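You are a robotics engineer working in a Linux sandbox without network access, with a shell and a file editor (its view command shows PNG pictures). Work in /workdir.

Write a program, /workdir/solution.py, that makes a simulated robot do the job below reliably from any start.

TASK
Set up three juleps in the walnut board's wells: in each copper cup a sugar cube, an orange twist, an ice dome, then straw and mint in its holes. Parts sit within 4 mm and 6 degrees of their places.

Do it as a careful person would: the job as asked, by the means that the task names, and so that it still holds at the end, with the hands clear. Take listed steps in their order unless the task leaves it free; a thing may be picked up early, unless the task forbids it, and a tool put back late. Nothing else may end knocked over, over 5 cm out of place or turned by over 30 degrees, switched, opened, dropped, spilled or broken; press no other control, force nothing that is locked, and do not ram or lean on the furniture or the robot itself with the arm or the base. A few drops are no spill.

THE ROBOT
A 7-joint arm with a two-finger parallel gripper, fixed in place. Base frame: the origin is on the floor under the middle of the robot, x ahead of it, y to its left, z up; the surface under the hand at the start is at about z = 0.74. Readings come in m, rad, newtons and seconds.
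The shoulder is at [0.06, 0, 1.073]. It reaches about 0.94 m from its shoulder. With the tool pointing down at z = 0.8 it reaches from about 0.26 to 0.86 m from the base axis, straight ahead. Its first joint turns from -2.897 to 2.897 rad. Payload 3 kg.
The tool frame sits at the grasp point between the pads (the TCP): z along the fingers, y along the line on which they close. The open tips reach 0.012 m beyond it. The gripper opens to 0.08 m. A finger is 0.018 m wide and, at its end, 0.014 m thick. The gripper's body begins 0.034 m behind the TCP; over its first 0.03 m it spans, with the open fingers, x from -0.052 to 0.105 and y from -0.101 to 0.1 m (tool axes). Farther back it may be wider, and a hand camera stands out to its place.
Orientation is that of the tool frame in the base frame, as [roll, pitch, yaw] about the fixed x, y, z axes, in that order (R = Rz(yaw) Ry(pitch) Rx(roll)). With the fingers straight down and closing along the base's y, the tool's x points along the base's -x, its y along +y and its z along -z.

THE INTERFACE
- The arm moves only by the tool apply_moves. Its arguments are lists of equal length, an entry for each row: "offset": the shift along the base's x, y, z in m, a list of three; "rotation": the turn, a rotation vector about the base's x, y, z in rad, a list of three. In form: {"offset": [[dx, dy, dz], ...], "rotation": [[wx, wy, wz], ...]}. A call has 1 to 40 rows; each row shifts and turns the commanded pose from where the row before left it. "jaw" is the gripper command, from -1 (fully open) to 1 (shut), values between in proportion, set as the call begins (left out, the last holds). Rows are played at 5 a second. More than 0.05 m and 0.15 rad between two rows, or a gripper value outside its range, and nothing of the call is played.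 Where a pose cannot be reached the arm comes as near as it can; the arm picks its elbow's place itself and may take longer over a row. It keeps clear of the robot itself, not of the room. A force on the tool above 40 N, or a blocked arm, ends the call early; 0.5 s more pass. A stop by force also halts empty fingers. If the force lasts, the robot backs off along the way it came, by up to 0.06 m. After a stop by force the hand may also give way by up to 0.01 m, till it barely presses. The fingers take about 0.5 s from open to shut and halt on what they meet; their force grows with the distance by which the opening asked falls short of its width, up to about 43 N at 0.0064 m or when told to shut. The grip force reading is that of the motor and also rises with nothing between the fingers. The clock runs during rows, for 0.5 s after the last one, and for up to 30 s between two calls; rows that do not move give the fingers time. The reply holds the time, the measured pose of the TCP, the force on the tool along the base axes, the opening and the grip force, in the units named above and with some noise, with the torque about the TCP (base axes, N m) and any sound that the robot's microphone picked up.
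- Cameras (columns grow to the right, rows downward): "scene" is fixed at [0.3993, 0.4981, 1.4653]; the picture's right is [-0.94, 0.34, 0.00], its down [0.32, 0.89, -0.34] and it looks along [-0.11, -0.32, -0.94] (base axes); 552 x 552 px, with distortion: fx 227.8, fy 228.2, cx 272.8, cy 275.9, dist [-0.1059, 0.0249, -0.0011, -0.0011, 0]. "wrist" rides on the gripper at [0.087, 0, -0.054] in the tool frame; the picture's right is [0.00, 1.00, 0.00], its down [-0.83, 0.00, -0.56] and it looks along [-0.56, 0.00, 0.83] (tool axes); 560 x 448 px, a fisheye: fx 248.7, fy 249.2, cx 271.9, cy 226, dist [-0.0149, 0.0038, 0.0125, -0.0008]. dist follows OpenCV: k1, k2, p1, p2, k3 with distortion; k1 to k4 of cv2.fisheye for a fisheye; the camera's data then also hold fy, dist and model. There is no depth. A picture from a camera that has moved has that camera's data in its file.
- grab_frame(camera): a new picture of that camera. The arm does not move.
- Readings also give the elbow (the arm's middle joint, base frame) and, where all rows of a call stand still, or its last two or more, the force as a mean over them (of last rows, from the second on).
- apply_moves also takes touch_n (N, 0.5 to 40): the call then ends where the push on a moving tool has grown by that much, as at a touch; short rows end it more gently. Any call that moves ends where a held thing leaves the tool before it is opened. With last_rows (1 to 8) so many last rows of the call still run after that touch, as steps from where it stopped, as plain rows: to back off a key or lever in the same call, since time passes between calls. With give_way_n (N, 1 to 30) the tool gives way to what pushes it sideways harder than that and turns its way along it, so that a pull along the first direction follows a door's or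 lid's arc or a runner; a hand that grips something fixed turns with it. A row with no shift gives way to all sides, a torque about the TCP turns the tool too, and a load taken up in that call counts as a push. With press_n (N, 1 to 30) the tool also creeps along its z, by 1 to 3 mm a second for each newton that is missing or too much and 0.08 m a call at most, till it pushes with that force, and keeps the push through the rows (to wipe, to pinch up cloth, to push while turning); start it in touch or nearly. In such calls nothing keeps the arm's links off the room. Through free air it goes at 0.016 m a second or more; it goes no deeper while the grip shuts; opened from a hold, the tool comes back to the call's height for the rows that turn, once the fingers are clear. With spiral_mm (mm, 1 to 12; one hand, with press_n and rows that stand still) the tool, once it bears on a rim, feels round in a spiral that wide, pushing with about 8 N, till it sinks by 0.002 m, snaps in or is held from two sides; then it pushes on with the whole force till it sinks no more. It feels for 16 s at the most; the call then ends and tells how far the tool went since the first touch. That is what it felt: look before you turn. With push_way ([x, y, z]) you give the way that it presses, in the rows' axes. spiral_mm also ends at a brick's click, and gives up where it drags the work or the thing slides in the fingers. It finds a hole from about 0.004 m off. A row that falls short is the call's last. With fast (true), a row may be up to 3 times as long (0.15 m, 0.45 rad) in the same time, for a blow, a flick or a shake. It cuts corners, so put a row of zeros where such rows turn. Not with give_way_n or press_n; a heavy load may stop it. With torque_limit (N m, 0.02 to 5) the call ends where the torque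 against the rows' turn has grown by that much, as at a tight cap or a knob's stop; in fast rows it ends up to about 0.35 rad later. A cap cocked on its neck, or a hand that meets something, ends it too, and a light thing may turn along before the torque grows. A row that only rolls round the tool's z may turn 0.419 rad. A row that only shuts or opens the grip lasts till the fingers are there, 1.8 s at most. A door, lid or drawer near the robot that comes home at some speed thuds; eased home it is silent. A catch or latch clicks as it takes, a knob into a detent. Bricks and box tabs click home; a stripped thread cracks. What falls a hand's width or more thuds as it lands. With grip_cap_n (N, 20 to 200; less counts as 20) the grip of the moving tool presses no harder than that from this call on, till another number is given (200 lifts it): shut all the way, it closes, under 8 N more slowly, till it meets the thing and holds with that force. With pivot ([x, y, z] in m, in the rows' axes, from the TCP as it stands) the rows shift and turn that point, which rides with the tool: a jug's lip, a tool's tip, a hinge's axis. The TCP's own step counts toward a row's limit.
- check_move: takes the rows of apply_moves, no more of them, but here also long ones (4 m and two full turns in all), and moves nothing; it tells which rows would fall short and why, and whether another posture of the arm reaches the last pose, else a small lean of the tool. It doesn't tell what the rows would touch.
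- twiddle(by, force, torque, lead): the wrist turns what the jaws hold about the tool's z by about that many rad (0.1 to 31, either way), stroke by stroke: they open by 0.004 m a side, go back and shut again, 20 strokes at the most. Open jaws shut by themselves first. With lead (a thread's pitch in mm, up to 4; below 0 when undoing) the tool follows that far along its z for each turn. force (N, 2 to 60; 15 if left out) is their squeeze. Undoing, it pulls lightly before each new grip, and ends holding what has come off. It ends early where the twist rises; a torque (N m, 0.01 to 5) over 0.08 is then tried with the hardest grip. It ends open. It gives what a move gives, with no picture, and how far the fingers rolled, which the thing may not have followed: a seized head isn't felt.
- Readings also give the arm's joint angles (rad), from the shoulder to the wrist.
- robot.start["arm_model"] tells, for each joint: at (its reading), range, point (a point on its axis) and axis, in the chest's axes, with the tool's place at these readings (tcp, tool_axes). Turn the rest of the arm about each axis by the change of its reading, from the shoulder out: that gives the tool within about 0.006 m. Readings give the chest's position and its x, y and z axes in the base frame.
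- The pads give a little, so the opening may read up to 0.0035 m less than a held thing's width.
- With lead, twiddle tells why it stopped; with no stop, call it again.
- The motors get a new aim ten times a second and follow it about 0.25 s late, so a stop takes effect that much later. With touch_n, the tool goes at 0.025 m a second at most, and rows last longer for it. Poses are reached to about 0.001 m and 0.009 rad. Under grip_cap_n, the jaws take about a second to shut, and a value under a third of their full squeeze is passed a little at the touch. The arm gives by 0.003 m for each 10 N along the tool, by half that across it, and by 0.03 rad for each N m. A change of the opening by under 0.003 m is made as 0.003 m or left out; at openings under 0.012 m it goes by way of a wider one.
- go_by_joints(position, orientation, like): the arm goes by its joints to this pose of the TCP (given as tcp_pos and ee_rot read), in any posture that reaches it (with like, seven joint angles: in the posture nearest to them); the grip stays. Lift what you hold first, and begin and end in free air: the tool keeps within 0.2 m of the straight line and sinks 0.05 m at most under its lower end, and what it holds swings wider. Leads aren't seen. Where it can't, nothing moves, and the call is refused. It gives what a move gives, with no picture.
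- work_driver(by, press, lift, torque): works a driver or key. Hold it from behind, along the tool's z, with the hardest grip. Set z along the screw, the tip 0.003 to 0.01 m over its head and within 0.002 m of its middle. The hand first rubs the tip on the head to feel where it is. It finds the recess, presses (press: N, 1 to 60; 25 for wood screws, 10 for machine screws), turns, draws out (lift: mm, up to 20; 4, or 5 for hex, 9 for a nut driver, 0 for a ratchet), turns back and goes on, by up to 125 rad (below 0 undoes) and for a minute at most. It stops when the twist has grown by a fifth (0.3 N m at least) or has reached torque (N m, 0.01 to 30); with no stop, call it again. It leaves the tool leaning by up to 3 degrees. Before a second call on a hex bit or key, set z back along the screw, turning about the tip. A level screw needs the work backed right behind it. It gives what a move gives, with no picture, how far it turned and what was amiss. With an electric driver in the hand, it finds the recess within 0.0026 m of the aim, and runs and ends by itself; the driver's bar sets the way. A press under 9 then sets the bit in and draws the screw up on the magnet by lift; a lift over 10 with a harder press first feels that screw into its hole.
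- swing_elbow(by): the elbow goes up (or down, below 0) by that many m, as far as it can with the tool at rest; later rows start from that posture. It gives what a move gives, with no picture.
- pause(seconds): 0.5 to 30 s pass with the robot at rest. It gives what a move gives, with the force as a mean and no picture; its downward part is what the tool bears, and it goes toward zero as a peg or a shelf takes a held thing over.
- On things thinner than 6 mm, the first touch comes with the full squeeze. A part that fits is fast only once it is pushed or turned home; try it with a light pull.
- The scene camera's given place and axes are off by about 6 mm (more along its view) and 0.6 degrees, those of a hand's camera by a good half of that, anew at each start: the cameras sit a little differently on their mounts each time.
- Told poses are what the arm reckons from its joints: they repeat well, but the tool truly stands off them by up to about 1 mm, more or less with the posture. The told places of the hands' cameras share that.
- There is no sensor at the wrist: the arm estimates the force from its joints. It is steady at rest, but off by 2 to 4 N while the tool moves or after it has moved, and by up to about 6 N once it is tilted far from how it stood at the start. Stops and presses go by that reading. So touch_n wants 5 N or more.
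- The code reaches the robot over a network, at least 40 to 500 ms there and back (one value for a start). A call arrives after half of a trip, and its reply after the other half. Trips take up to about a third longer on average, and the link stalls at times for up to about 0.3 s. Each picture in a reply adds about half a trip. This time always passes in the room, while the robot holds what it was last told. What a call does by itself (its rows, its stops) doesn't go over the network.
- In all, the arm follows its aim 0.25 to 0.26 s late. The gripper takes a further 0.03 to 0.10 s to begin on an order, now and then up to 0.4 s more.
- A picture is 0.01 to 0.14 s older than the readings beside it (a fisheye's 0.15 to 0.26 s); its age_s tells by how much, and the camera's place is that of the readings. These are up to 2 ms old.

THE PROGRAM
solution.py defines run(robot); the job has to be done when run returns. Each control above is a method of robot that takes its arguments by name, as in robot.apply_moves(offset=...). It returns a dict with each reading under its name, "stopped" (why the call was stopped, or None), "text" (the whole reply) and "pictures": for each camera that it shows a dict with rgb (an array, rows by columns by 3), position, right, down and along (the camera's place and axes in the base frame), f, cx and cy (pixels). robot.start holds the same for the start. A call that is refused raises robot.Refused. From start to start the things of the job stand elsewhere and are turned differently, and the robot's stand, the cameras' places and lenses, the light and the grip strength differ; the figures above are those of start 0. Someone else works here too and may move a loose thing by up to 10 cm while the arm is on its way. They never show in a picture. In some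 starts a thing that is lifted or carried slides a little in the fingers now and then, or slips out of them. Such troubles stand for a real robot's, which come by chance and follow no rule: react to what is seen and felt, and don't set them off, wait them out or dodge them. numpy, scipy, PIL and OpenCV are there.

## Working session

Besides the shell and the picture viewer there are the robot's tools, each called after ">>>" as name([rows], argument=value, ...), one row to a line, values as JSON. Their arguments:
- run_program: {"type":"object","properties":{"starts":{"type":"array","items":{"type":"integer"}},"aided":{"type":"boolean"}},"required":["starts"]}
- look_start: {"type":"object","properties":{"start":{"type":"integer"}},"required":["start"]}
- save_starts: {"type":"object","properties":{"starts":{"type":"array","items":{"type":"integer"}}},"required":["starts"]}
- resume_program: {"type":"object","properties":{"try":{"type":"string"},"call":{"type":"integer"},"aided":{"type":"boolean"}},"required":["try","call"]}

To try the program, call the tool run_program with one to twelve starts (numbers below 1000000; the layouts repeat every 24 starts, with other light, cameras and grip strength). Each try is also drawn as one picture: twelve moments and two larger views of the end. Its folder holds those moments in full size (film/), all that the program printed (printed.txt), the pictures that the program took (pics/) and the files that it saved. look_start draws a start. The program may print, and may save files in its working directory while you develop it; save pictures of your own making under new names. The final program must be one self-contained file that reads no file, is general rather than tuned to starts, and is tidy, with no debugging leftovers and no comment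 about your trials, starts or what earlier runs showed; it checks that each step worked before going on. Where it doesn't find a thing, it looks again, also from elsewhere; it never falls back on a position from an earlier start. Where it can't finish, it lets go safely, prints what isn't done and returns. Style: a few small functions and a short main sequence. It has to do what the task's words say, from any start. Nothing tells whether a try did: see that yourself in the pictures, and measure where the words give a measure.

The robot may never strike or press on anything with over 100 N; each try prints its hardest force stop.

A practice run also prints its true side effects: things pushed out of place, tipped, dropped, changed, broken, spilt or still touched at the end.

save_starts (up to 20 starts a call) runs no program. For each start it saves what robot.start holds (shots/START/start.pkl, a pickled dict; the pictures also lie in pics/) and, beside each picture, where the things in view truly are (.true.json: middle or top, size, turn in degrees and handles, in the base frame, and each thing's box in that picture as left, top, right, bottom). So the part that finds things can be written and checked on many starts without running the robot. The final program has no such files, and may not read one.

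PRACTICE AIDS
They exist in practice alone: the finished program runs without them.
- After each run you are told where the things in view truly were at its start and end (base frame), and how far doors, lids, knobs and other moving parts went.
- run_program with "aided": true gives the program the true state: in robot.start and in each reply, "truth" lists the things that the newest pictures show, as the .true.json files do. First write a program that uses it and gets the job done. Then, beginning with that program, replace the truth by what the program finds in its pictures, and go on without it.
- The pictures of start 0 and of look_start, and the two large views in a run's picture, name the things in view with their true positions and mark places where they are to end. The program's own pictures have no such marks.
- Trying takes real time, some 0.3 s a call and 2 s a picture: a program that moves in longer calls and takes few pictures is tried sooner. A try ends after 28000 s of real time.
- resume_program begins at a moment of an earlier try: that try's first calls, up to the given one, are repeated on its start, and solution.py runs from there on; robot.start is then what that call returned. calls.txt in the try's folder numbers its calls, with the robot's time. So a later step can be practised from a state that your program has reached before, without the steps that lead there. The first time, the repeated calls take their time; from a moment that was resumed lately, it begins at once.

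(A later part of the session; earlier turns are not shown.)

```bash
cd /workdir && cat src/i_hand.py src/j_count.py
```

```text
# ------------------------------------------------------------------ moving, looking and gripping

class Trouble(Exception):
    """Something that keeps a step from going as planned."""


class Missing(Trouble):
    """A trouble that another go at the step wouldn't mend."""


class Hand(Arm):
    """The arm with its camera and its load. It keeps clear of what its relief holds."""

    def __init__(self, robot):
        super().__init__(robot)
        self.mount, self.white, self.relief = np.zeros(6), None, None
        self.load = self.held = self.span = None
        self.sights, self.dice = [], np.random.default_rng(0)

    def shape(self):
        """Points on the hand and its load, in the tool frame."""
        load = [self.held(skin(self.load.kind, 0.004))] if self.load else []
        return np.vstack([hand_skin(self.width)] + load)

    def headroom(self, pose, shape):
        return self.relief.headroom(pose(shape)) if self.relief else 0.0

    def holds(self, kind):
        """A straw is held too lightly for the grip force to tell; the camera checks on that."""
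        return abs(self.width - self.span) < 0.004 and (self.squeeze > 3 or kind is STRAW)

    def check_load(self):
        if self.load and not self.holds(self.load.kind):
            raise Trouble(f"the {self.load.kind.name} slipped from the fingers")

    def go(self, *poses, **options):
        arrived = self.move(*poses, **options)
        self.check_load()
        if not arrived:
            raise Trouble("the arm was stopped on its way")

    def within_reach(self, pose):
        """The pose, drawn towards the middle of the arm's range as far as it has to be."""
        way = heading(self.joints.azimuth(pose.p)) * np.sign(0.55 - apart(pose.p, self.joints.shoulder))
        nearer = (pose.shifted(pull * way) for pull in np.arange(0, 0.3, 0.015))
        return next((near for near in nearer if self.joints.solve(near) is not None), pose)

    def clearance(self, shape, *poses):
        """The level at which the tool passes over everything from pose to pose, and how far that lifts it at most."""
        path = [poses[0]] + [step for start, end in zip(poses, poses[1:]) for step in self.steps(start, end, 0.015)]
        rises = np.maximum([self.headroom(pose, shape) for pose in path], 0.0)
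        return max(rises + [pose.p[2] for pose in path]), rises.max()

    def go_round(self, goal):
        """Goes half the way to a pose, so that the load passes beside tall things rather than over them."""
        shape, way = thinned(self.shape(), 0.012), self.steps(self.aim, goal, 0.015)
        half = way[len(way) // 2]
        direct = self.clearance(shape, self.aim, goal)[0]
        if direct > max(self.aim.p[2], goal.p[2]) + 0.015:
            vias = [half.shifted(far * aside) for far in (0.07, 0.14, 0.21) for aside in circle(8)]
            options = [(self.clearance(shape, self.aim, via, goal)[0] + 0.1 * apart(via.p, half.p), via) for via in vias]
            for cost, via in sorted(options, key=lambda option: option[0]):
                if cost < direct and self.joints.solve(via) is not None:
                    return self.pass_over(via.shifted(UP * max(self.headroom(via, self.shape()), 0.0)))

    def pass_over(self, goal):
        """Goes to a pose, over whatever stands in the way; tells whether the joints could follow."""
        (level, rise), way = self.clearance(self.shape(), self.aim, goal), []
        if rise > 0.001:
            way = [self.within_reach(Pose(at_height(end.p, level), end.R)) for end in (self.aim, self.aim, goal, goal)]
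        arrived = self.move(*way, goal, goal, goal, goal)
        self.check_load()
        if self.stopped:
            raise Trouble("the arm met something on its way")
        return arrived

    def aloft(self, pose):
        """A pose like this one, high over the counter and at an easy reach."""
        return self.within_reach(Pose(at_height(self.joints.shoulder, 1.09) + 0.47 * heading(self.joints.azimuth(pose.p)),
                                      pose.R))

    def unwind(self, goal):
        """Rises, straightening a wrist that has flipped over, and takes a fresh posture high over the goal."""
        self.pass_over(self.aloft(self.aim))
        for _ in range(8):
            if self.pose.p[2] > 0.99:
                return self.by_joints(self.aloft(goal))
            self.move(Pose(self.pose.p + 0.05 * UP, self.joints.forward(np.r_[self.q[:5], max(self.q[5], -0.2), self.q[6]])[1]))

    def travel(self, goal):
        """Goes to a pose, and unwinds the arm where it has wound itself up on the way."""
        if self.load and self.load.kind is CUP:
            self.go_round(goal)
        if not self.pass_over(goal) or self.joints.wound_up(self.q):
            self.unwind(goal)
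            if not self.pass_over(goal):
                raise Trouble("the arm couldn't get to a place")

    def frame(self):
        self.rest()
        self.check_load()
        data = self.robot.grab_frame(camera="wrist")["pictures"]["wrist"]
        self.sights.append((self.pose.R, told_axes(data)))
        return data, self.pose, self.width

    def snap(self):
        """A picture, with the tool's pose as the camera's data tell it, which is finer than the arm's reading."""
        data, pose, width = self.frame()
        tool = Pose(pose.p, told_axes(data).T @ tool_from_camera(self.sights)[0])
        return Picture(data, tool, width, self.mount, self.white)

    def level(self, axes):
        """Rocks the wrist until it comes to rest along these axes, more exactly than it can be told to."""
        goal = Pose(self.aim.p, tool_from_camera(self.sights)[1] @ axes)
        for slack in np.linspace(0.0008, 0.002, 50):
            if (np.linalg.norm(self.pose.R[:, 2] - goal.R[:, 2]) < slack + 0.0004
                    and np.linalg.norm(self.snap().tool.R[:, 2] - axes[:, 2]) < slack):
                return
            self.go(Pose(goal.p, turn(self.dice.uniform(-0.04, 0.04, 3)) @ goal.R), goal)

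    def settle(self, goal, slack=0.0004):
        """Nudges the load until its foot stands over the goal's, making up for the play in the joints."""
        for allowed in np.linspace(slack, 2 * slack, 16):
            miss = goal.p - (self.pose @ self.held).p
            if np.hypot(*miss[:2]) < allowed:
                return
            self.go(self.aim.shifted(np.clip(0.8 * miss, -0.002, 0.002) * [1, 1, 0]))

    def viewpoint(self, lens, yaw, tilt):
        """The pose that takes the camera to a place, or as near as the arm and the things on the counter let it."""
        azimuth, shape = self.joints.azimuth(lens), self.shape()
        yaw = azimuth + np.clip(0.8 + wrap(yaw - azimuth - 0.8), -1.85, 3.45)
        way = heading(azimuth) * np.sign(0.55 - apart(lens, self.joints.shoulder))
        for pull, lean in product(np.arange(0, 0.3, 0.02), (0.0, 0.15, 0.3)):
            R = turn(lean * np.cross(UP, way)) @ facing(yaw, tilt)
            pose = Pose(lens + pull * way - R @ LENS, R)
            pose = pose.shifted(UP * max(self.headroom(pose, shape), 0.0))
            if self.joints.solve(pose) is not None:
                return pose
        return self.aim

    def look(self, lens, yaw, tilt=0.0):
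        self.travel(self.viewpoint(lens, yaw, tilt))
        return self.snap()

    def look_round(self, spot, yaw, height=0.16, spread=0.3):
        """Three pictures of a spot from above, facing along yaw unless another way gets nearer."""
        best = (np.inf, [])
        for aside in (0.0, 0.5 * np.pi, -0.5 * np.pi, np.pi):
            lenses = spot + height * (UP + spread * np.array([[-1.1, 1, 0], [-1.1, -1, 0], [0.4, 0, 0]])
                                      @ turn((yaw + aside) * UP).T)
            poses = [self.viewpoint(lens, yaw + aside, -0.15) for lens in lenses]
            miss = sum(2 * apart(pose(LENS), lens) + 0.5 * (pose(LENS) - lens)[2] for pose, lens in zip(poses, lenses))
            best = min(best, (miss + 0.01 * abs(aside), poses), key=lambda option: option[0])
            if best[0] < 0.03:
                break
        pictures = []
        for pose in best[1]:
            self.travel(pose)
            pictures.append(self.snap())
        return pictures

    def firmness(self):
        """The grip force, as the mean of a few readings."""
        readings = []
        for _ in range(4):
            self.play(self.aim)
            readings.append(self.squeeze)
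        return np.mean(readings)

    def pinch_lightly(self, kind):
        """The jaws stop only roughly where asked, and would crush a straw if asked for less than its width.
        So they close to about that width until they happen to bite, and the bite lasts through a small lift."""
        here = self.aim
        for spare in np.r_[np.linspace(0.0004, 0.0001, 30), np.linspace(0.0001, 0.0, 15)]:
            self.open(kind.pinch + spare, rows=5)
            if self.squeeze > 0.9 and self.firmness() > 1.3:
                self.go(here.shifted(0.004 * UP))
                if self.firmness() > 1.1:
                    self.go(here)
                    return True
                self.go(here)
            elif self.width < kind.width - 0.0008:
                return False
            self.open(self.dice.uniform(0.013, kind.opening))
        return False

    def grip(self, part, grasp):
        """Closes on a part and works out how it sits between the pads."""
        self.span = girth(part, self.pose)
        if part.kind is STRAW:
            caught = self.pinch_lightly(STRAW)
        else:
            self.open(part.kind.pinch + self.span - part.kind.width)
            self.play(self.aim)
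            caught = self.holds(part.kind)
        if not caught:
            raise Trouble(f"the fingers missed the {part.kind.name}")
        off = self.snap().tool.inverse() @ part.pose @ grasp
        self.load, self.span = part, self.width
        self.held = Pose(off.p * [1, 0, 1], turn(turn_vector(off.R) * [0, 1, 0])) @ grasp.inverse()

    def release(self):
        """Lets go, and draws the fingers back. A stalk is first loosened, so that it can't fall sideways."""
        part, self.load = self.load, None
        part.pose = self.pose @ self.held
        if part.kind is MINT:
            self.open(self.width + 0.003, rows=4)
        self.open(parting(part.kind))
        self.go(self.aim, self.aim.backed(0.04), stride=0.015)


# ------------------------------------------------------------------ knowing the counter

class Counter:
    """The board, the parts that lie loose, and those that have been put in their places."""

    def __init__(self, hand, middle, far):
        self.hand, self.middle, self.far = hand, middle, far
        self.board, self.loose, self.placed = None, [], [{}, {}, {}]
        self.planner = None

    def things(self, *but):
        placed = [part for well in self.placed for part in well.values()]
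        return [part for part in [self.board, *self.loose, *placed] if part not in but]

    def lying_stalks(self):
        return [part for part in self.loose if part.kind is MINT and part.way[2] < 0.9]

    def refresh(self):
        self.hand.relief.stand(self.things(self.hand.load))

    def host(self, kind, well):
        """What carries a part of this kind, or None while that is missing."""
        return self.board if kind is CUP else self.placed[well].get(DOME if kind in (STRAW, MINT) else CUP)

    def place(self, kind, well):
        """Where a part belongs on the board."""
        stack = {CUP, kind, DOME} if kind in (STRAW, MINT) else {CUP, kind}
        return self.board.pose @ Pose(np.sum([part.seat for part in stack], 0) + [(well - 1) * WELL_PITCH, 0, 0], np.eye(3))

    def seat(self, kind, well):
        """Where a part has to go, the way that what carries it has come to stand."""
        host, place = self.host(kind, well), self.place(kind, well)
        if host.kind is DOME:
            return Pose(host.pose(kind.seat), turn(host.yaw * UP))
        if kind is TWIST:  # its tail puts its middle to the right of its coil's
            place = place.shifted(place.R @ [-0.0012, -0.0005, 0.0])
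        return place if kind is CUP else place.shifted(0.6 * at_height(host.foot - self.place(CUP, well).p, 0.0))

    def floor(self, well):
        """The middle of a cup's floor, with the board's axes."""
        return Pose(at_height(self.placed[well][CUP].foot, self.place(CUBE, well).p[2]), self.board.pose.R)

    def contents(self, well, pictures):
        """The cube and twist that have been put into a cup, as far as the pictures show them there."""
        parts = [fit_in_cup(kind, pictures, self.floor(well)) for kind in (CUBE, TWIST) if kind in self.placed[well]]
        return [part for part in parts if part.quality > 0.5]

    def plan(self, part, seat, host=None, *gone):
        """The cost of taking a part to a seat, the grasp, and the turn of the seat that goes with it."""
        open_host = host if part.kind in (CUBE, TWIST, DOME) else None
        return self.planner.grasp(part, seat, self.things(part, *gone), self.things(part, open_host, *gone))

    def choose(self, options, part):
        """The cost of the best of the tool's poses at a part, and the grasp that it makes."""
        cost, pose = self.planner.among(self.things(part)).best(options, part.kind.opening)
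        return cost, pose and part.pose.inverse() @ pose

    def note(self, kind, pictures, middle, reach):
        """Replaces what was known of a kind's loose parts round a place by what the pictures show."""
        placed = [well[kind] for well in self.placed if kind in well]
        kept = [part for part in self.loose if part.kind is kind and apart(part.middle, middle) >= reach]
        seen = [part.face(self.far - np.pi / 2) if kind in (CUBE, TWIST, DOME) else part
                for part in find(kind, pictures, middle, reach)
                if all(np.linalg.norm(part.middle - other.middle) > 0.015 for other in placed + kept)]
        self.loose = [part for part in self.loose if part.kind is not kind] + (kept + seen)[:3 - len(placed)]

    def look_about(self, kinds, spot):
        """Looks for the loose parts of these kinds round a place."""
        self.hand.open(0.06)
        pictures = self.hand.look_round(at_height(spot, COUNTER), self.hand.joints.split(self.hand.aim)[1], 0.28)
        for kind in kinds:
            self.note(kind, pictures, spot, 0.17)
        self.refresh()

    def follow_board(self):
        """Measures the board anew. If it has been shifted, so has all that stands on it."""
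        self.hand.open(0.06)
        pictures = [picture for side in (-1, 1) for picture in
                    self.hand.look_round(self.board.pose([0.05 * side, 0, 0]), self.far + 0.7 * side, 0.26)]
        for board in find(BOARD, pictures, self.board.foot, 0.12):
            shift = board.face(self.board.yaw).pose @ self.board.pose.inverse()
            if max(apart(shift(end), end) for end in self.board.pose(np.outer([-1, 1], [WELL_PITCH, 0, 0]))) > 0.001:
                for part in self.things(*self.loose):
                    part.pose = shift @ part.pose
        self.refresh()

    def sweep(self, shift=0.0):
        """Pictures of the whole working area, taken in rows."""
        far, left = heading(self.far), heading(self.far + np.pi / 2)
        rows = ((-0.21, np.linspace(0.32, -0.38, 11), 0.0), (-0.03, np.linspace(-0.38, 0.32, 11), 0.0),
                (0.1, np.linspace(0.26, -0.3, 9), np.pi))
        return [self.hand.look(self.middle + (depth + shift + 0.02 * (-1) ** k) * far + side * left + 1.07 * UP,
                               self.far + yaw, -0.25)
                for depth, sides, yaw in rows for k, side in enumerate(sides)]

    def search(self, kinds, pictures):
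        for kind in kinds:
            self.note(kind, pictures, self.middle - 0.1 * heading(self.far) - 0.03 * heading(self.far + np.pi / 2), 0.45)


def overview(hand, shift):
    """Frames from high over the counter, all round the front of the robot."""
    frames = []
    for azimuth, radius, yaw in ((-0.1, 0.42, 0), (0.15, 0.55, 0.7), (0.4, 0.45, 0), (0.6, 0.58, -0.7),
                                 (0.85, 0.45, 0), (1.05, 0.58, 0.7), (1.35, 0.45, 0)):
        lens = at_height(hand.joints.shoulder, 1.14) + (radius + shift) * heading(azimuth)
        hand.travel(hand.viewpoint(lens, azimuth + yaw, -0.15))
        frames.append(hand.frame())
    return frames


def survey(hand):
    """Measures the camera's mount, then finds the parts and all that stands round them."""
    for shift in (0.0, 0.06, -0.05):
        frames = overview(hand, shift)
        hand.white = white_of([frame[0] for frame in frames])
        pictures = [Picture(*frame, hand.mount, hand.white) for frame in frames]
        hand.mount = calibrate(pictures)
        domes = np.array([dome.foot for dome in find(DOME, pictures, np.array([0.45, 0.3, 0.0]), 0.55)[:3]])
        if len(domes) >= 2:
            break
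    else:
        raise Trouble("the ice domes are nowhere to be seen")
    middle = at_height(domes.mean(0), 0.0)
    row = np.linalg.svd((domes - domes.mean(0))[:, :2])[2][0]
    counter = Counter(hand, middle, bearing(middle) + wrap(bearing(row) + np.pi / 2 - bearing(middle), np.pi))
    for shift in (0.0, -0.05):
        pictures = counter.sweep(shift)
        boards = find(BOARD, pictures, middle - 0.12 * heading(counter.far), 0.4)
        if boards:
            break
    else:
        raise Trouble("the board is nowhere to be seen")
    counter.board = boards[0].face(counter.far - np.pi / 2)
    counter.search(KINDS[1:], pictures)
    hand.relief = Relief(surfaces(pictures), plain_marble(pictures, middle), counter.things(), middle,
                         heading(counter.far))
    counter.planner = Planner(hand.joints, hand.relief)
    return counter
```

```bash
cd /workdir && sed -n 1,330p src/k_job.py
```

```text
# ------------------------------------------------------------------ taking a part

def look_closely(counter, part, yaw):
    """Measures a loose part from near by; raises Trouble if it isn't where it was."""
    hand, kind = counter.hand, part.kind
    hand.open(max(kind.opening, 0.05))
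    pictures = hand.look_round(part.middle + 0.04 * UP * (kind in (CUP, DOME, STRAW)), yaw, 0.2 if kind is MINT else 0.16)
    if kind in (STRAW, MINT) and part.way[2] > 0.9:
        seen = sure([fit_planted(kind, pictures, part.pose(HOLE_DEPTH * UP) - HOLE_DEPTH * UP)], 0.6)
    else:
        seen = find(kind, pictures, part.middle, 0.02)
    seen = [other for other in seen if np.linalg.norm(other.middle - part.middle) < 0.006 and other.way @ part.way > 0.99]
    if not seen:
        counter.look_about([kind], part.middle)
        raise Trouble(f"the {kind.name} isn't where it was")
    spin = turn_vector(seen[0].pose.R.T @ part.pose.R)[2]
    part.pose = seen[0].pose.spun(spin - wrap(spin, 2 * np.pi / max(kind.turns, 2)) * (kind.turns != ROUND))


def approach(hand, part, grasp):
    hand.open(part.kind.opening)
    hand.travel((part.pose @ grasp).backed(0.04))
    hand.raise_elbow()


def take(counter, part, grasp):
    """Goes the last way to a part and grips it. Fingers that land on the dish's rim try again, less wide open."""
    hand, kind, goal = counter.hand, part.kind, part.pose @ grasp
    try:
        arrived = hand.feel(goal)
        if not arrived and kind in (CUBE, TWIST) and np.linalg.norm(hand.pose.p - goal.p) < 0.006:
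            hand.go(hand.aim.backed(0.0005))
            hand.open(kind.width + 0.004)
            arrived = hand.feel(goal)
        if not arrived:
            if np.linalg.norm(hand.pose.p - goal.p) > {MINT: 0.007, TWIST: 0.0045}.get(kind, 0.003):
                raise Trouble(f"the fingers met something beside the {kind.name}")
            hand.go(hand.aim.backed(0.0005))
        hand.grip(part, grasp)
    except Trouble:
        counter.planner.shunned.append(goal)
        hand.open(kind.opening)
        hand.move(goal.backed(0.04), stride=0.015)
        raise
    counter.refresh()


def lift(hand):
    rise = 0.03 if hand.load.kind in (CUP, DOME) else 0.05
    hand.go(hand.aim.shifted(0.008 * UP), hand.aim.shifted(rise * UP), stride=0.015)
    hand.snap()


def fetch(counter, part, grasp):
    """Looks at a loose part and takes it, if it still lies there when the hand arrives."""
    hand = counter.hand
    for _ in range(2):
        look_closely(counter, part, hand.joints.split(part.pose @ grasp)[1])
        approach(hand, part, grasp)
        if still_shows(hand.snap(), part):
            break
    take(counter, part, grasp)
    lift(hand)


def showings(hand, pose):
    """Tool poses, turned like this one, that show the foot of the load against bare marble.
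    The first are those to which the way is short and, for a cup, low."""
    low, shape, options = pose.R @ hand.held(0.015 * UP), hand.shape(), []
    sight, rough = low - pose.R @ LENS, thinned(shape, 0.012)
    for spot in hand.relief.open_spots()[:14]:
        nears = (Pose(spot + sight * height / sight[2] - low, pose.R) for height in (0.05, 0.08, 0.12))
        for near in islice((near for near in nears if hand.headroom(near, shape) <= 0), 1):
            height = near.p[2] + hand.clearance(rough, hand.aim, near, pose)[0] if hand.load.kind is CUP else 0.0
            options.append((apart(spot, pose.p) + 5 * height, near))
    return (near for _, near in sorted(options, key=lambda option: option[0]) if hand.joints.solve(near) is not None)


def measure_load(hand, pose):
    """Finds out how a cup, straw or stalk hangs from the fingers while the tool is turned like this pose."""
    kind = hand.load.kind
    for near in islice(chain([pose] * (kind is MINT), showings(hand, pose)), 4):
        hand.travel(near)
        picture = hand.snap()
        guess = picture.tool @ hand.held
        seen = fit_held_cup(picture, guess) if kind is CUP else fit_held(picture, kind, guess)
        if seen.quality > 0.65:
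            hand.held = picture.tool.inverse() @ seen.pose
            return
    raise Trouble(f"the {kind.name} doesn't hang as it should")


def set_down(counter, pose):
    """Lowers the load to a pose on the counter and leaves it there."""
    hand = counter.hand
    goal = clear_of_counter(pose @ hand.held.inverse(), parting(hand.load.kind))
    hand.travel(goal.shifted(0.04 * UP))
    hand.feel(goal)
    hand.release()
    counter.refresh()


def put_back(counter):
    """Takes the load back to where it came from."""
    hand, part = counter.hand, counter.hand.load
    if part.kind in (STRAW, MINT) and part.way[2] > 0.9:
        depth = HOLE_DEPTH if part.foot[2] > COUNTER + 0.03 else BLOCK_DEPTH
        upright = turn(swing(part.way, UP)) @ part.pose.R
        thread_in(hand, Pose(part.pose(depth / 2 * UP) - depth / 2 * UP, upright), depth)
        hand.release()
    else:
        set_down(counter, part.pose)


def laying_place(counter, stalk, grasp):
    """A pose on the bare counter in which a stalk that is held so can be left, and then be taken from beyond its leaves."""
    planner, best = counter.planner.among(counter.things(stalk)), (np.inf, None)
    for spot, yaw in product(planner.relief.open_spots()[:16], ALL_ROUND[::2]):
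        if best[0] > 0.5:
            laid = Part(MINT, spot + 0.003 * UP - 0.07 * heading(yaw), yaw, unit(heading(yaw) + 0.12 * UP)).pose
            rolled = min((laid.spun(angle) for angle in ALL_ROUND), key=lambda pose: (pose @ grasp).R[2, 2])
            cost = 3 * planner.relief.fine(laid(skin(MINT, 0.004)) + 0.005 * UP)
            for pose in (laid @ grasp_on(MINT, 0.75, 0.0), clear_of_counter(rolled @ grasp, MINT.opening)):
                cost += planner.best([(pose, 0.0)], MINT.opening)[0] if cost < best[0] else 0.0
            best = min(best, (cost, rolled), key=lambda option: option[0])
    if best[0] == np.inf:
        raise Missing("there is no room to lay a mint stalk out")
    return best[1]


def lay_out(counter, stalk, grasp):
    """Lays a stalk that is in the way, or hard to get at, on the bare counter."""
    hand, place = counter.hand, laying_place(counter, stalk, grasp)
    fetch(counter, stalk, grasp)
    set_down(counter, place)
    counter.note(MINT, hand.look_round(stalk.middle, hand.joints.split(hand.aim)[1], 0.22), stalk.middle, 0.06)
    counter.refresh()


def make_room(counter, kind, seat, host, cost):
    """Lays out a stalk if that makes it easier to bring a part of this kind; tells whether it did."""
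    parts = [part for part in counter.loose if part.kind is kind]
    stalks = [stalk for stalk in counter.loose if stalk.kind is MINT
              and (kind is MINT or any(counter.plan(part, seat, host, stalk)[0] < cost - 1.5 for part in parts
                                       if apart(part.middle, stalk.middle) < 0.2))]
    options = [(*counter.choose(crown_grasps(stalk), stalk), stalk) for stalk in stalks]
    risk, grasp, stalk = min(options, key=lambda option: option[0], default=(np.inf, None, None))
    if risk < cost - 1:
        lay_out(counter, stalk, grasp)
    return risk < cost - 1


def uncover(counter):
    """Takes away the stalks that lie across the dish, and looks for what they have hidden."""
    for stalk in counter.lying_stalks():
        stem = stalk.pose(np.outer(np.linspace(0, STICK, 60), UP))
        under = stem[counter.hand.relief.dish_rim[counter.hand.relief.cells(stem)] > 0]
        grasp = counter.choose(crown_grasps(stalk), stalk)[1] if len(under) else None
        if grasp:
            lay_out(counter, stalk, grasp)
            counter.look_about((CUBE, TWIST), under.mean(0))


# ------------------------------------------------------------------ putting a part in its place

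def over(hand, seat, height):
    """The tool's pose that holds its load this high over where it is let go."""
    return release_pose(hand.load.kind, seat, hand.held.inverse()).shifted(height * UP)


def feel_in(hand, seat, depth):
    """Lowers the load into an opening this deep; tells whether it went in, and else lifts it off the rim again."""
    hand.settle(seat)
    hand.feel(hand.aim.shifted(UP * (over(hand, seat, 0.0).p[2] - hand.aim.p[2])))
    hand.snap()
    if hand.pose.p[2] - over(hand, seat, 0.0).p[2] < 0.005:
        return True
    sunk = seat.p[2] + depth - (hand.pose @ hand.held).p[2]
    slid = np.clip(sunk - 0.001, -0.003, 0.03 if hand.load.kind is STRAW else 0.003)
    hand.held = hand.held.shifted(slid * hand.held.R[:, 2])
    hand.go(hand.aim.shifted(UP * (0.01 + max(sunk - slid, 0.0))))
    return False


def edge_in(hand, seat):
    """Lowers a cup aslant until its low edge dips into the well, leads that edge to the wall and lets the rest follow."""
    def lower(height):
        return hand.feel(hand.aim.shifted(UP * (seat.p[2] + height - (hand.pose @ hand.held).p[2])))

    away = -unit(at_height(hand.aim.R[:, 0], 0.0))
    options = [(lead, Pose(seat.p, turn(0.12 * np.cross(UP, lead)) @ seat.R)) for lead in (away, -away)]
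    lead, aslant = min(options, key=lambda option: hand.joints.solve(over(hand, option[1], 0.0)) is None)
    hand.go(over(hand, aslant.shifted(-0.002 * lead), WELL_DEPTH + 0.007))
    hand.settle(aslant.shifted(-0.002 * lead))
    if lower(WELL_DEPTH + 0.001):
        hand.go(hand.aim.shifted(0.003 * lead), stride=0.0015)
        hand.settle(aslant.shifted(0.0013 * lead))
        if lower(0.0045):
            hand.feel(over(hand, seat, 0.003), over(hand, seat, 0.0))
    hand.snap()
    return (hand.pose @ hand.held).p[2] - seat.p[2] < 0.0035


def set_cup(hand, seat):
    """Centres a cup over its well by sight and lowers it in, trying a little to either side if it catches."""
    for aside in (0.0, 0.0008, -0.0008):
        measure_load(hand, over(hand, seat, 0.0))
        hand.travel(over(hand, seat, WELL_DEPTH + 0.018))
        hand.go(over(hand, seat, WELL_DEPTH + 0.008))
        if edge_in(hand, fit_well(hand.snap(), seat).shifted(aside * hand.aim.R[:, 1])):
            return
        hand.go(hand.aim.shifted(0.025 * UP))
    raise Trouble("a cup catches on the edge of its well")


def set_dome(hand, seat):
    depth = CUP_HEIGHT - DOME.seat[2]
    hand.travel(over(hand, seat, depth + 0.01))
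    for aside in 0.002 * np.vstack([np.zeros(3), circle(4)]):
        hand.snap()
        hand.go(over(hand, seat.shifted(aside), depth - 0.002))
        if feel_in(hand, seat.shifted(aside), depth):
            return
    raise Trouble("an ice dome catches on its cup's rim")


def drop_in(hand, seat):
    """Holds a cube or twist just over its cup; a cube so level that it won't tumble as it lands."""
    hand.travel(over(hand, seat, 0.02))
    hand.snap()
    hand.go(over(hand, seat, 0.009))
    if hand.load.kind is CUBE:
        hand.level(over(hand, seat, 0.0).R)
    hand.feel(hand.aim.shifted(over(hand, seat, 0.0).p - hand.pose.p))
    hand.snap()
    if hand.load.kind is TWIST and hand.width < hand.span - 0.0003:
        raise Trouble("a twist has rolled between the fingers")


def thread_in(hand, seat, depth=HOLE_DEPTH):
    """Feeds a straw or stalk into its hole, having measured how it hangs from the fingers."""
    for aside in 0.0012 * np.vstack([np.zeros((2, 3)), circle(6)]):
        measure_load(hand, over(hand, seat, 0.09))
        height = seat.p[2] + depth + 0.006 - (over(hand, seat, 0.0) @ hand.held).p[2]
        hand.travel(over(hand, seat, height + 0.012))
        hand.go(over(hand, seat.shifted(aside), height))
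        hand.snap()
        if feel_in(hand, seat.shifted(aside), depth):
            return
    raise Trouble(f"the {hand.load.kind.name} doesn't find its hole")


def within_hole(stalk, seat):
    """Makes a stalk as it was seen agree with the play in its hole; gives the hole's floor as it must lie then."""
    rim = seat.inverse()(stalk.pose(HOLE_DEPTH * UP)) * [1, 1, 0]
    foot = rim + np.clip(seat.inverse()(stalk.foot) - rim, -2 * HOLE_PLAY, 2 * HOLE_PLAY) * [1, 1, 0]
    stalk.pose = hung(MINT, stalk.pose, seat(foot), seat(rim + HOLE_DEPTH * UP)).pose
    return Pose(seat(np.clip(0.0, np.maximum(foot, rim) - HOLE_PLAY, np.minimum(foot, rim) + HOLE_PLAY)), seat.R)


def grasps_from_above(stalk, hole):
    """Tool poses that take a planted stalk by its leaves with the fingers clear of the straw, each with a cost."""
    axes = turn(swing(UP, stalk.way)) @ hole.R
    return [(Pose(stalk.pose(CROWN * UP) - aside * axes[:, 0], axes @ turn(lean) @ facing(side + yaw)).backed(0.004),
             abs(yaw) + 100 * aside + 4 * np.linalg.norm(lean))
            for side, yaw, aside, lean in product((0.0, np.pi), (0.0, 0.25, -0.25, 0.5, -0.5), (0.0, 0.003, 0.006),
                                                  np.vstack([np.zeros(3), 0.15 * circle(4), 0.3 * circle(4)]))]


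def stand_up(counter, stalk, well):
    """Leans a planted stalk lightly on a wall of its hole, since it won't stay upright: on the side that brings it
    nearer to its place. The dome slides in its cup, so the stalk's foot first nudges it the other way."""
    hand, seat, place = counter.hand, counter.seat(MINT, well), counter.place(MINT, well)
    off = (counter.placed[well][CUP].foot - counter.place(CUP, well).p) @ place.R
    wall = place.R[:, 0] * (1 if off[0] < -0.0003 else -1)
    middle = at_height(place([off[0], off[1] / 2, 0.0]) - 0.001 * wall, seat.p[2])

    def leaning(out):
        rim = middle + out * wall + HOLE_DEPTH * UP
        return hung(MINT, stalk.pose, rim - HOLE_DEPTH * UP - HOLE_PLAY * wall, rim).pose.shifted(0.003 * UP)

    grasp = counter.choose(grasps_from_above(stalk, seat), stalk)[1]
    if not grasp:
        raise Missing("there is no room to stand a mint stalk up")
    approach(hand, stalk, grasp)
    take(counter, stalk, grasp)
    crown = hand.pose(hand.pose.inverse()(stalk.pose(CROWN * UP)) * [1, 0, 1])
    hand.held = hand.pose.inverse() @ hung(MINT, stalk.pose, stalk.foot, crown).pose
    hand.go(hand.aim.shifted(0.003 * UP), leaning(0.0) @ hand.held.inverse(), stride=0.004)
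    hand.go(leaning(HOLE_PLAY - 0.001) @ hand.held.inverse(), stride=0.002)
    hand.settle(leaning(HOLE_PLAY - 0.001))
    hand.go(hand.aim.shifted(0.0013 * wall), stride=0.0007)
    hand.go(hand.aim.shifted(UP * (seat.p[2] - 0.0002 - (hand.pose @ hand.held).p[2])))
    hand.snap()
    hand.release()


def deliver(counter, part, seat):
    hand, kind = counter.hand, part.kind
    {CUP: set_cup, CUBE: drop_in, TWIST: drop_in, DOME: set_dome}.get(kind, thread_in)(hand, seat)
    hand.release()
    part.pose = seat


def bring(counter, kind, well):
    """Takes the handiest loose part of a kind to its seat at a well."""
    seat, host = counter.seat(kind, well), counter.host(kind, well)
    if kind in (CUBE, TWIST):
        uncover(counter)
    if not any(part.kind is kind for part in counter.loose):
        counter.search([kind], counter.sweep(-0.03))
    plans = [(*counter.plan(part, seat, host), part) for part in counter.loose if part.kind is kind]
    if not plans:
        raise Missing(f"no {kind.name} can be found")
    cost, grasp, spin, part = min(plans, key=lambda option: option[0])
    if cost > 3.5 and make_room(counter, kind, seat, host, cost):
        return
    if cost == np.inf:
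        raise Missing(f"the {kind.name} is out of reach")
    fetch(counter, part, grasp)
    deliver(counter, part, seat.spun(spin))
    counter.loose.remove(part)
    counter.placed[well][kind] = part
    counter.refresh()


def reseat(counter, part, seat):
    """Lifts a cup, dome or straw that sits badly, and puts it in again."""
```

```bash
cd /workdir && sed -n 330,600p src/k_job.py
```

```text
    """Lifts a cup, dome or straw that sits badly, and puts it in again."""
    cost, grasp, spin = counter.plan(part, seat)
    if cost == np.inf:
        raise Missing(f"the {part.kind.name} sits badly and is out of reach")
    approach(counter.hand, part, grasp)
    take(counter, part, grasp)
    lift(counter.hand)
    deliver(counter, part, seat.spun(spin))


# ------------------------------------------------------------------ nudging what lies in a cup

def peering_pose(hand, floor, yaw):
    """A pose that has the camera look down into a cup, past the stalk in hand."""
    shape, stem, options = hand.shape(), hand.held(np.outer(np.linspace(0, STICK, 20), UP)) - LENS, []
    for aside, tilt, roll in product((0, 0.8, -0.8, 1.6, -1.6), (0.1, -0.1), (0, 0.3, -0.3, 0.55, -0.55)):
        R = turn(roll * heading(yaw + aside)) @ facing(yaw + aside, tilt)
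        pose = Pose(floor(0.15 * UP) - R @ LENS, R)
        pose = pose.shifted(UP * max(hand.headroom(pose, shape), 0.0))
        if unit(stem @ R.T)[:, 2].min() > -np.cos(0.22):
            options.append((pose(LENS)[2] + 0.01 * (abs(aside) + abs(roll)), pose))
    postures = ((hand.joints.solve(pose), cost, pose) for cost, pose in options)
    options = [(cost + 0.03 * hand.joints.unease(q), pose) for q, cost, pose in postures if q is not None]
    if not options:
        raise Missing("a cup can't be looked into with a stalk in hand")
    return min(options, key=lambda option: option[0])[1]


def take_poker(counter, floor):
    """Takes a mint stalk; gives a pose of the tool from which to work with it on a floor, or None if room had to be made."""
    plans = [(*counter.planner.among(counter.things(stalk)).poker(stalk, floor.shifted(POKE_HEIGHT * UP)), stalk)
             for stalk in counter.lying_stalks()]
    cost, grasp, axes, stalk = min(plans, key=lambda option: option[0], default=(np.inf, None, None, None))
    if cost > 4.2 and make_room(counter, MINT, None, None, cost):
        return None
    if cost == np.inf:
        raise Missing("there is no stalk at hand to nudge with")
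    fetch(counter, stalk, grasp)
    return Pose(floor(0.225 * UP), axes)


def plumb(hand, pose):
    """The tool's axes, nearest to those of this pose, at which the stalk in hand points straight down."""
    measure_load(hand, pose)
    return turn(swing(pose.R @ hand.held.R[:, 2], UP)) @ pose.R


def flat(floor, poses):
    """The places and yaws of poses on a cup's floor."""
    poses = [floor.inverse() @ pose for pose in poses]
    return np.array([complex(*pose.p[:2]) for pose in poses]), np.array([bearing(pose.R[:, 0]) for pose in poses])


def poke(hand, axes, floor, start, end):
    """Lowers the stalk's tip to a cup's floor, pushes from start to end and takes it out again.
    Tells where the push began and ended; it has no end if the tip landed on something."""
    def tip_at(spot, height):
        return Pose(floor([spot.real, spot.imag, POKE_HEIGHT + height]) - axes @ hand.held.p, axes)

    def tip():
        return flat(floor, [hand.pose @ hand.held])[0][0]

    hand.travel(tip_at(start / 2, CUP_HEIGHT + 0.012))
    hand.go(tip_at(start, 0.04), tip_at(start, 0.018))
    hand.settle(tip_at(start, 0.0) @ hand.held)
    began, ended = tip(), None
    if not hand.feel(hand.aim.shifted(UP * (tip_at(start, 0.0).p - hand.pose.p)[2])):
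        sunk = (hand.pose @ hand.held).p[2] - floor.p[2]
        if sunk < 0.007:
            hand.held = hand.held.shifted(-sunk * hand.held.R[:, 2])
            hand.go(hand.aim.shifted(POKE_HEIGHT * UP))
    if (hand.pose @ hand.held).p[2] - floor.p[2] < 0.007:
        began = tip()
        hand.go(hand.aim.shifted(tip_at(end, 0.0).p - tip_at(began, 0.0).p), stride=0.0015)
        ended = tip()
    back = hand.aim.shifted(0.002 * unit(tip_at(start, 0.0).p - tip_at(end, 0.0).p))
    hand.go(back, back.shifted(0.02 * UP), tip_at(end / 2, CUP_HEIGHT + 0.012))
    return began, ended


def nudge(counter, well):
    """Pushes the cube and twist in a cup to their places with the tip of a mint stalk."""
    hand, floor = counter.hand, counter.floor(well)
    kinds = [kind for kind in (CUBE, TWIST) if kind in counter.placed[well]]
    nudger = Nudger(kinds, flat(floor, [counter.place(kind, well) for kind in kinds]), hand.dice)
    pose, last = take_poker(counter, floor), None
    if not pose:
        return
    peering = peering_pose(hand, floor, hand.joints.split(pose)[1])
    for allowed in np.linspace(0.5, 0.9, 24):
        hand.travel(peering)
        parts = counter.contents(well, [hand.snap()])
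        if len(parts) < len(kinds) or max(error(part, counter.place(part.kind, well)) for part in parts) < allowed:
            break
        state = flat(floor, [part.pose for part in parts])
        if last:
            nudger.learn(*last, state)
        stroke = nudger.plan(state)
        last = state, *poke(hand, plumb(hand, pose), floor, *stroke)
    put_back(counter)


def rake(counter, stalk):
    """Pushes a stalk out of a tight or far corner with the tip of another."""
    hand = counter.hand
    look_closely(counter, stalk, hand.joints.azimuth(stalk.middle))
    way = counter.planner.among(counter.things(stalk)).raking(stalk)[1]
    pose = way and take_poker(counter, Pose(way[0], np.eye(3)))
    if pose:
        axes = plumb(hand, pose)
        first, *rest = (Pose(tip - axes @ hand.held.p, axes) for tip in way)
        hand.travel(first.shifted(0.05 * UP))
        hand.raise_elbow()
        if hand.feel(first):
            hand.feel(*rest)
        hand.go(hand.aim.shifted(0.05 * UP), stride=0.02)
        put_back(counter)
        counter.look_about([MINT], stalk.middle)


def free_corners(counter):
    """Sees to the stalk that is hardest to grip while another is at hand to rake it out; tells whether there was need."""
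    stalks = counter.lying_stalks()
    risks = [(*counter.choose(crown_grasps(stalk), stalk), stalk) for stalk in stalks if len(stalks) > 1]
    risk, grasp, stalk = max(risks, key=lambda option: option[0], default=(0.0, None, None))
    if risk > 4.2 and counter.planner.among(counter.things(stalk)).raking(stalk)[0] < risk - 1.5:
        rake(counter, stalk)
    elif risk > 3 and grasp:
        lay_out(counter, stalk, grasp)
    else:
        return False
    return True


# ------------------------------------------------------------------ checking and setting right

def inspect(counter, kind, well):
    """The part as it stands at its seat, or None."""
    hand, seat = counter.hand, counter.seat(kind, well)
    hand.open(max(hand.width, 0.06))
    if kind in (STRAW, MINT):
        yaws = counter.board.yaw + np.array([0.25, 0.75, 1.25, 1.75]) * np.pi
        yaws = sorted(yaws, key=lambda yaw: wrap(yaw - hand.joints.azimuth(seat.p) - 0.8))
        stick = fit_planted(kind, [hand.look(seat.p + 0.195 * UP - 0.1 * heading(yaw), yaw, 0.3) for yaw in yaws], seat.p)
        return stick if stick.quality > 0.6 else None
    pictures = hand.look_round(seat(kind.outline[-1][0] * UP), hand.joints.split(hand.aim)[1], 0.14)
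    return next(iter(find(kind, pictures, seat.p, 0.025, floor=seat.p[2])), None)


def error(part, seat):
    """How far a part is from its seat, as a share of the 4 mm and 6 degrees that are allowed."""
    turned = 0.0 if part.kind.turns == ROUND else wrap(part.yaw - bearing(seat.R[:, 0]), 2 * np.pi / part.kind.turns)
    return max(abs(part.foot[2] - seat.p[2]) / 0.004, apart(part.middle, seat.p) / 0.004, apart(part.foot, seat.p) / 0.004,
               np.hypot(turned, np.arccos(min(part.way[2], 1.0))) / np.radians(6))


def check_contents(counter, kind, well, leniency):
    """Looks into a cup; tells whether what lies there is in its place, and else nudges it."""
    counter.hand.open(0.06)
    parts = counter.contents(well, counter.hand.look_round(counter.floor(well)(0.01 * UP), counter.board.yaw + np.pi / 2, 0.14, 0.06))
    if not any(part.kind is kind for part in parts):
        raise Missing(f"the {kind.name} doesn't show in its cup")
    if max(error(part, counter.place(part.kind, well)) for part in parts) < 0.72 + leniency:
        return True
    nudge(counter, well)
    return False


def check(counter, kind, well, leniency):
    """Looks at a part that has been put in; tells whether it is in its place, and else tries to set it right."""
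    seen = inspect(counter, kind, well)
    if kind is CUP and not (seen and apart(seen.foot, counter.place(CUP, well).p) < 0.0017):
        counter.follow_board()
    part, seat, place = counter.placed[well][kind], counter.seat(kind, well), counter.place(kind, well)
    if not seen:
        del counter.placed[well][kind]
        counter.look_about([kind], seat.p)
        raise Trouble(f"the {kind.name} didn't arrive in its place")
    part.pose = seen.face(counter.board.yaw).pose if kind.turns != ROUND else seen.pose
    seat = within_hole(part, seat) if kind is MINT else seat
    counter.refresh()
    if max(error(part, seat), error(part, place)) < (0.86 if kind in (STRAW, MINT) else 0.7) + leniency:
        return True
    if kind is MINT:
        stand_up(counter, part, well)
    else:
        reseat(counter, part, seat)
    return False


def recover(counter, kind, well):
    """Frees the hand after a trouble, and finds out where things have got to."""
    hand, part = counter.hand, counter.hand.load
    if part and hand.holds(part.kind):
        with suppress(Trouble):
            put_back(counter)
    if hand.load:
        spot, hand.load = hand.pose.p, None
        hand.open(parting(part.kind))
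        hand.move(hand.aim.backed(0.04))
        if part in counter.loose:
            counter.loose.remove(part)
            if part.kind is kind and apart(spot, counter.seat(kind, well).p) < 0.03:
                counter.placed[well][kind] = part
            else:
                counter.look_about([part.kind], spot)
    if part and part.kind is CUP:
        counter.follow_board()


def advance(counter, kind, well, leniency):
    """Takes the next step to get a part of a kind into its place at a well; tells whether it is there."""
    if kind in counter.placed[well]:
        return (check_contents if kind in (CUBE, TWIST) else check)(counter, kind, well, leniency)
    if not (kind is MINT and leniency < 0.06 and free_corners(counter)):
        bring(counter, kind, well)
    return False


def fit(counter, kind, well, least=0.0):
    """Works at a part until it is in its place, asking a little less of it each time; tells whether it got there."""
    troubled = False
    for leniency in np.linspace(least, 0.13, 14):
        try:
            if troubled:
                troubled = False
                recover(counter, kind, well)
            if advance(counter, kind, well, leniency):
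                return True
        except Trouble as trouble:
            print(f"trouble: {trouble}")
            troubled = True
            if isinstance(trouble, Missing):
                break
    with suppress(Trouble):
        recover(counter, kind, well)
    return False


def set_up(counter):
    """Builds the juleps layer by layer; gives what is left undone. A part that failed gets a second go,
    and the stalks, which a touch can shift, a second look."""
    undone = []
    for kind in KINDS[1:]:
        wells = [well for well in (2, 1, 0) if counter.host(kind, well)]
        again = [well for well in wells if not fit(counter, kind, well) or kind is MINT]
        failed = [well for well in again if not fit(counter, kind, well, 0.1)]
        undone += [f"the {kind.name} of julep {well + 1}" for well in range(3) if well in failed or well not in wells]
    return undone


def run(robot):
    hand = Hand(robot)
    try:
        counter = survey(hand)
    except Trouble as trouble:
        print(f"not done: all three juleps, since {trouble}")
        return
    for missing in set_up(counter):
        print(f"not done: {missing}")
    with suppress(Trouble):
        hand.travel(Pose(at_height(counter.board.foot, 1.1), facing(counter.far)))
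        hand.snap()
```

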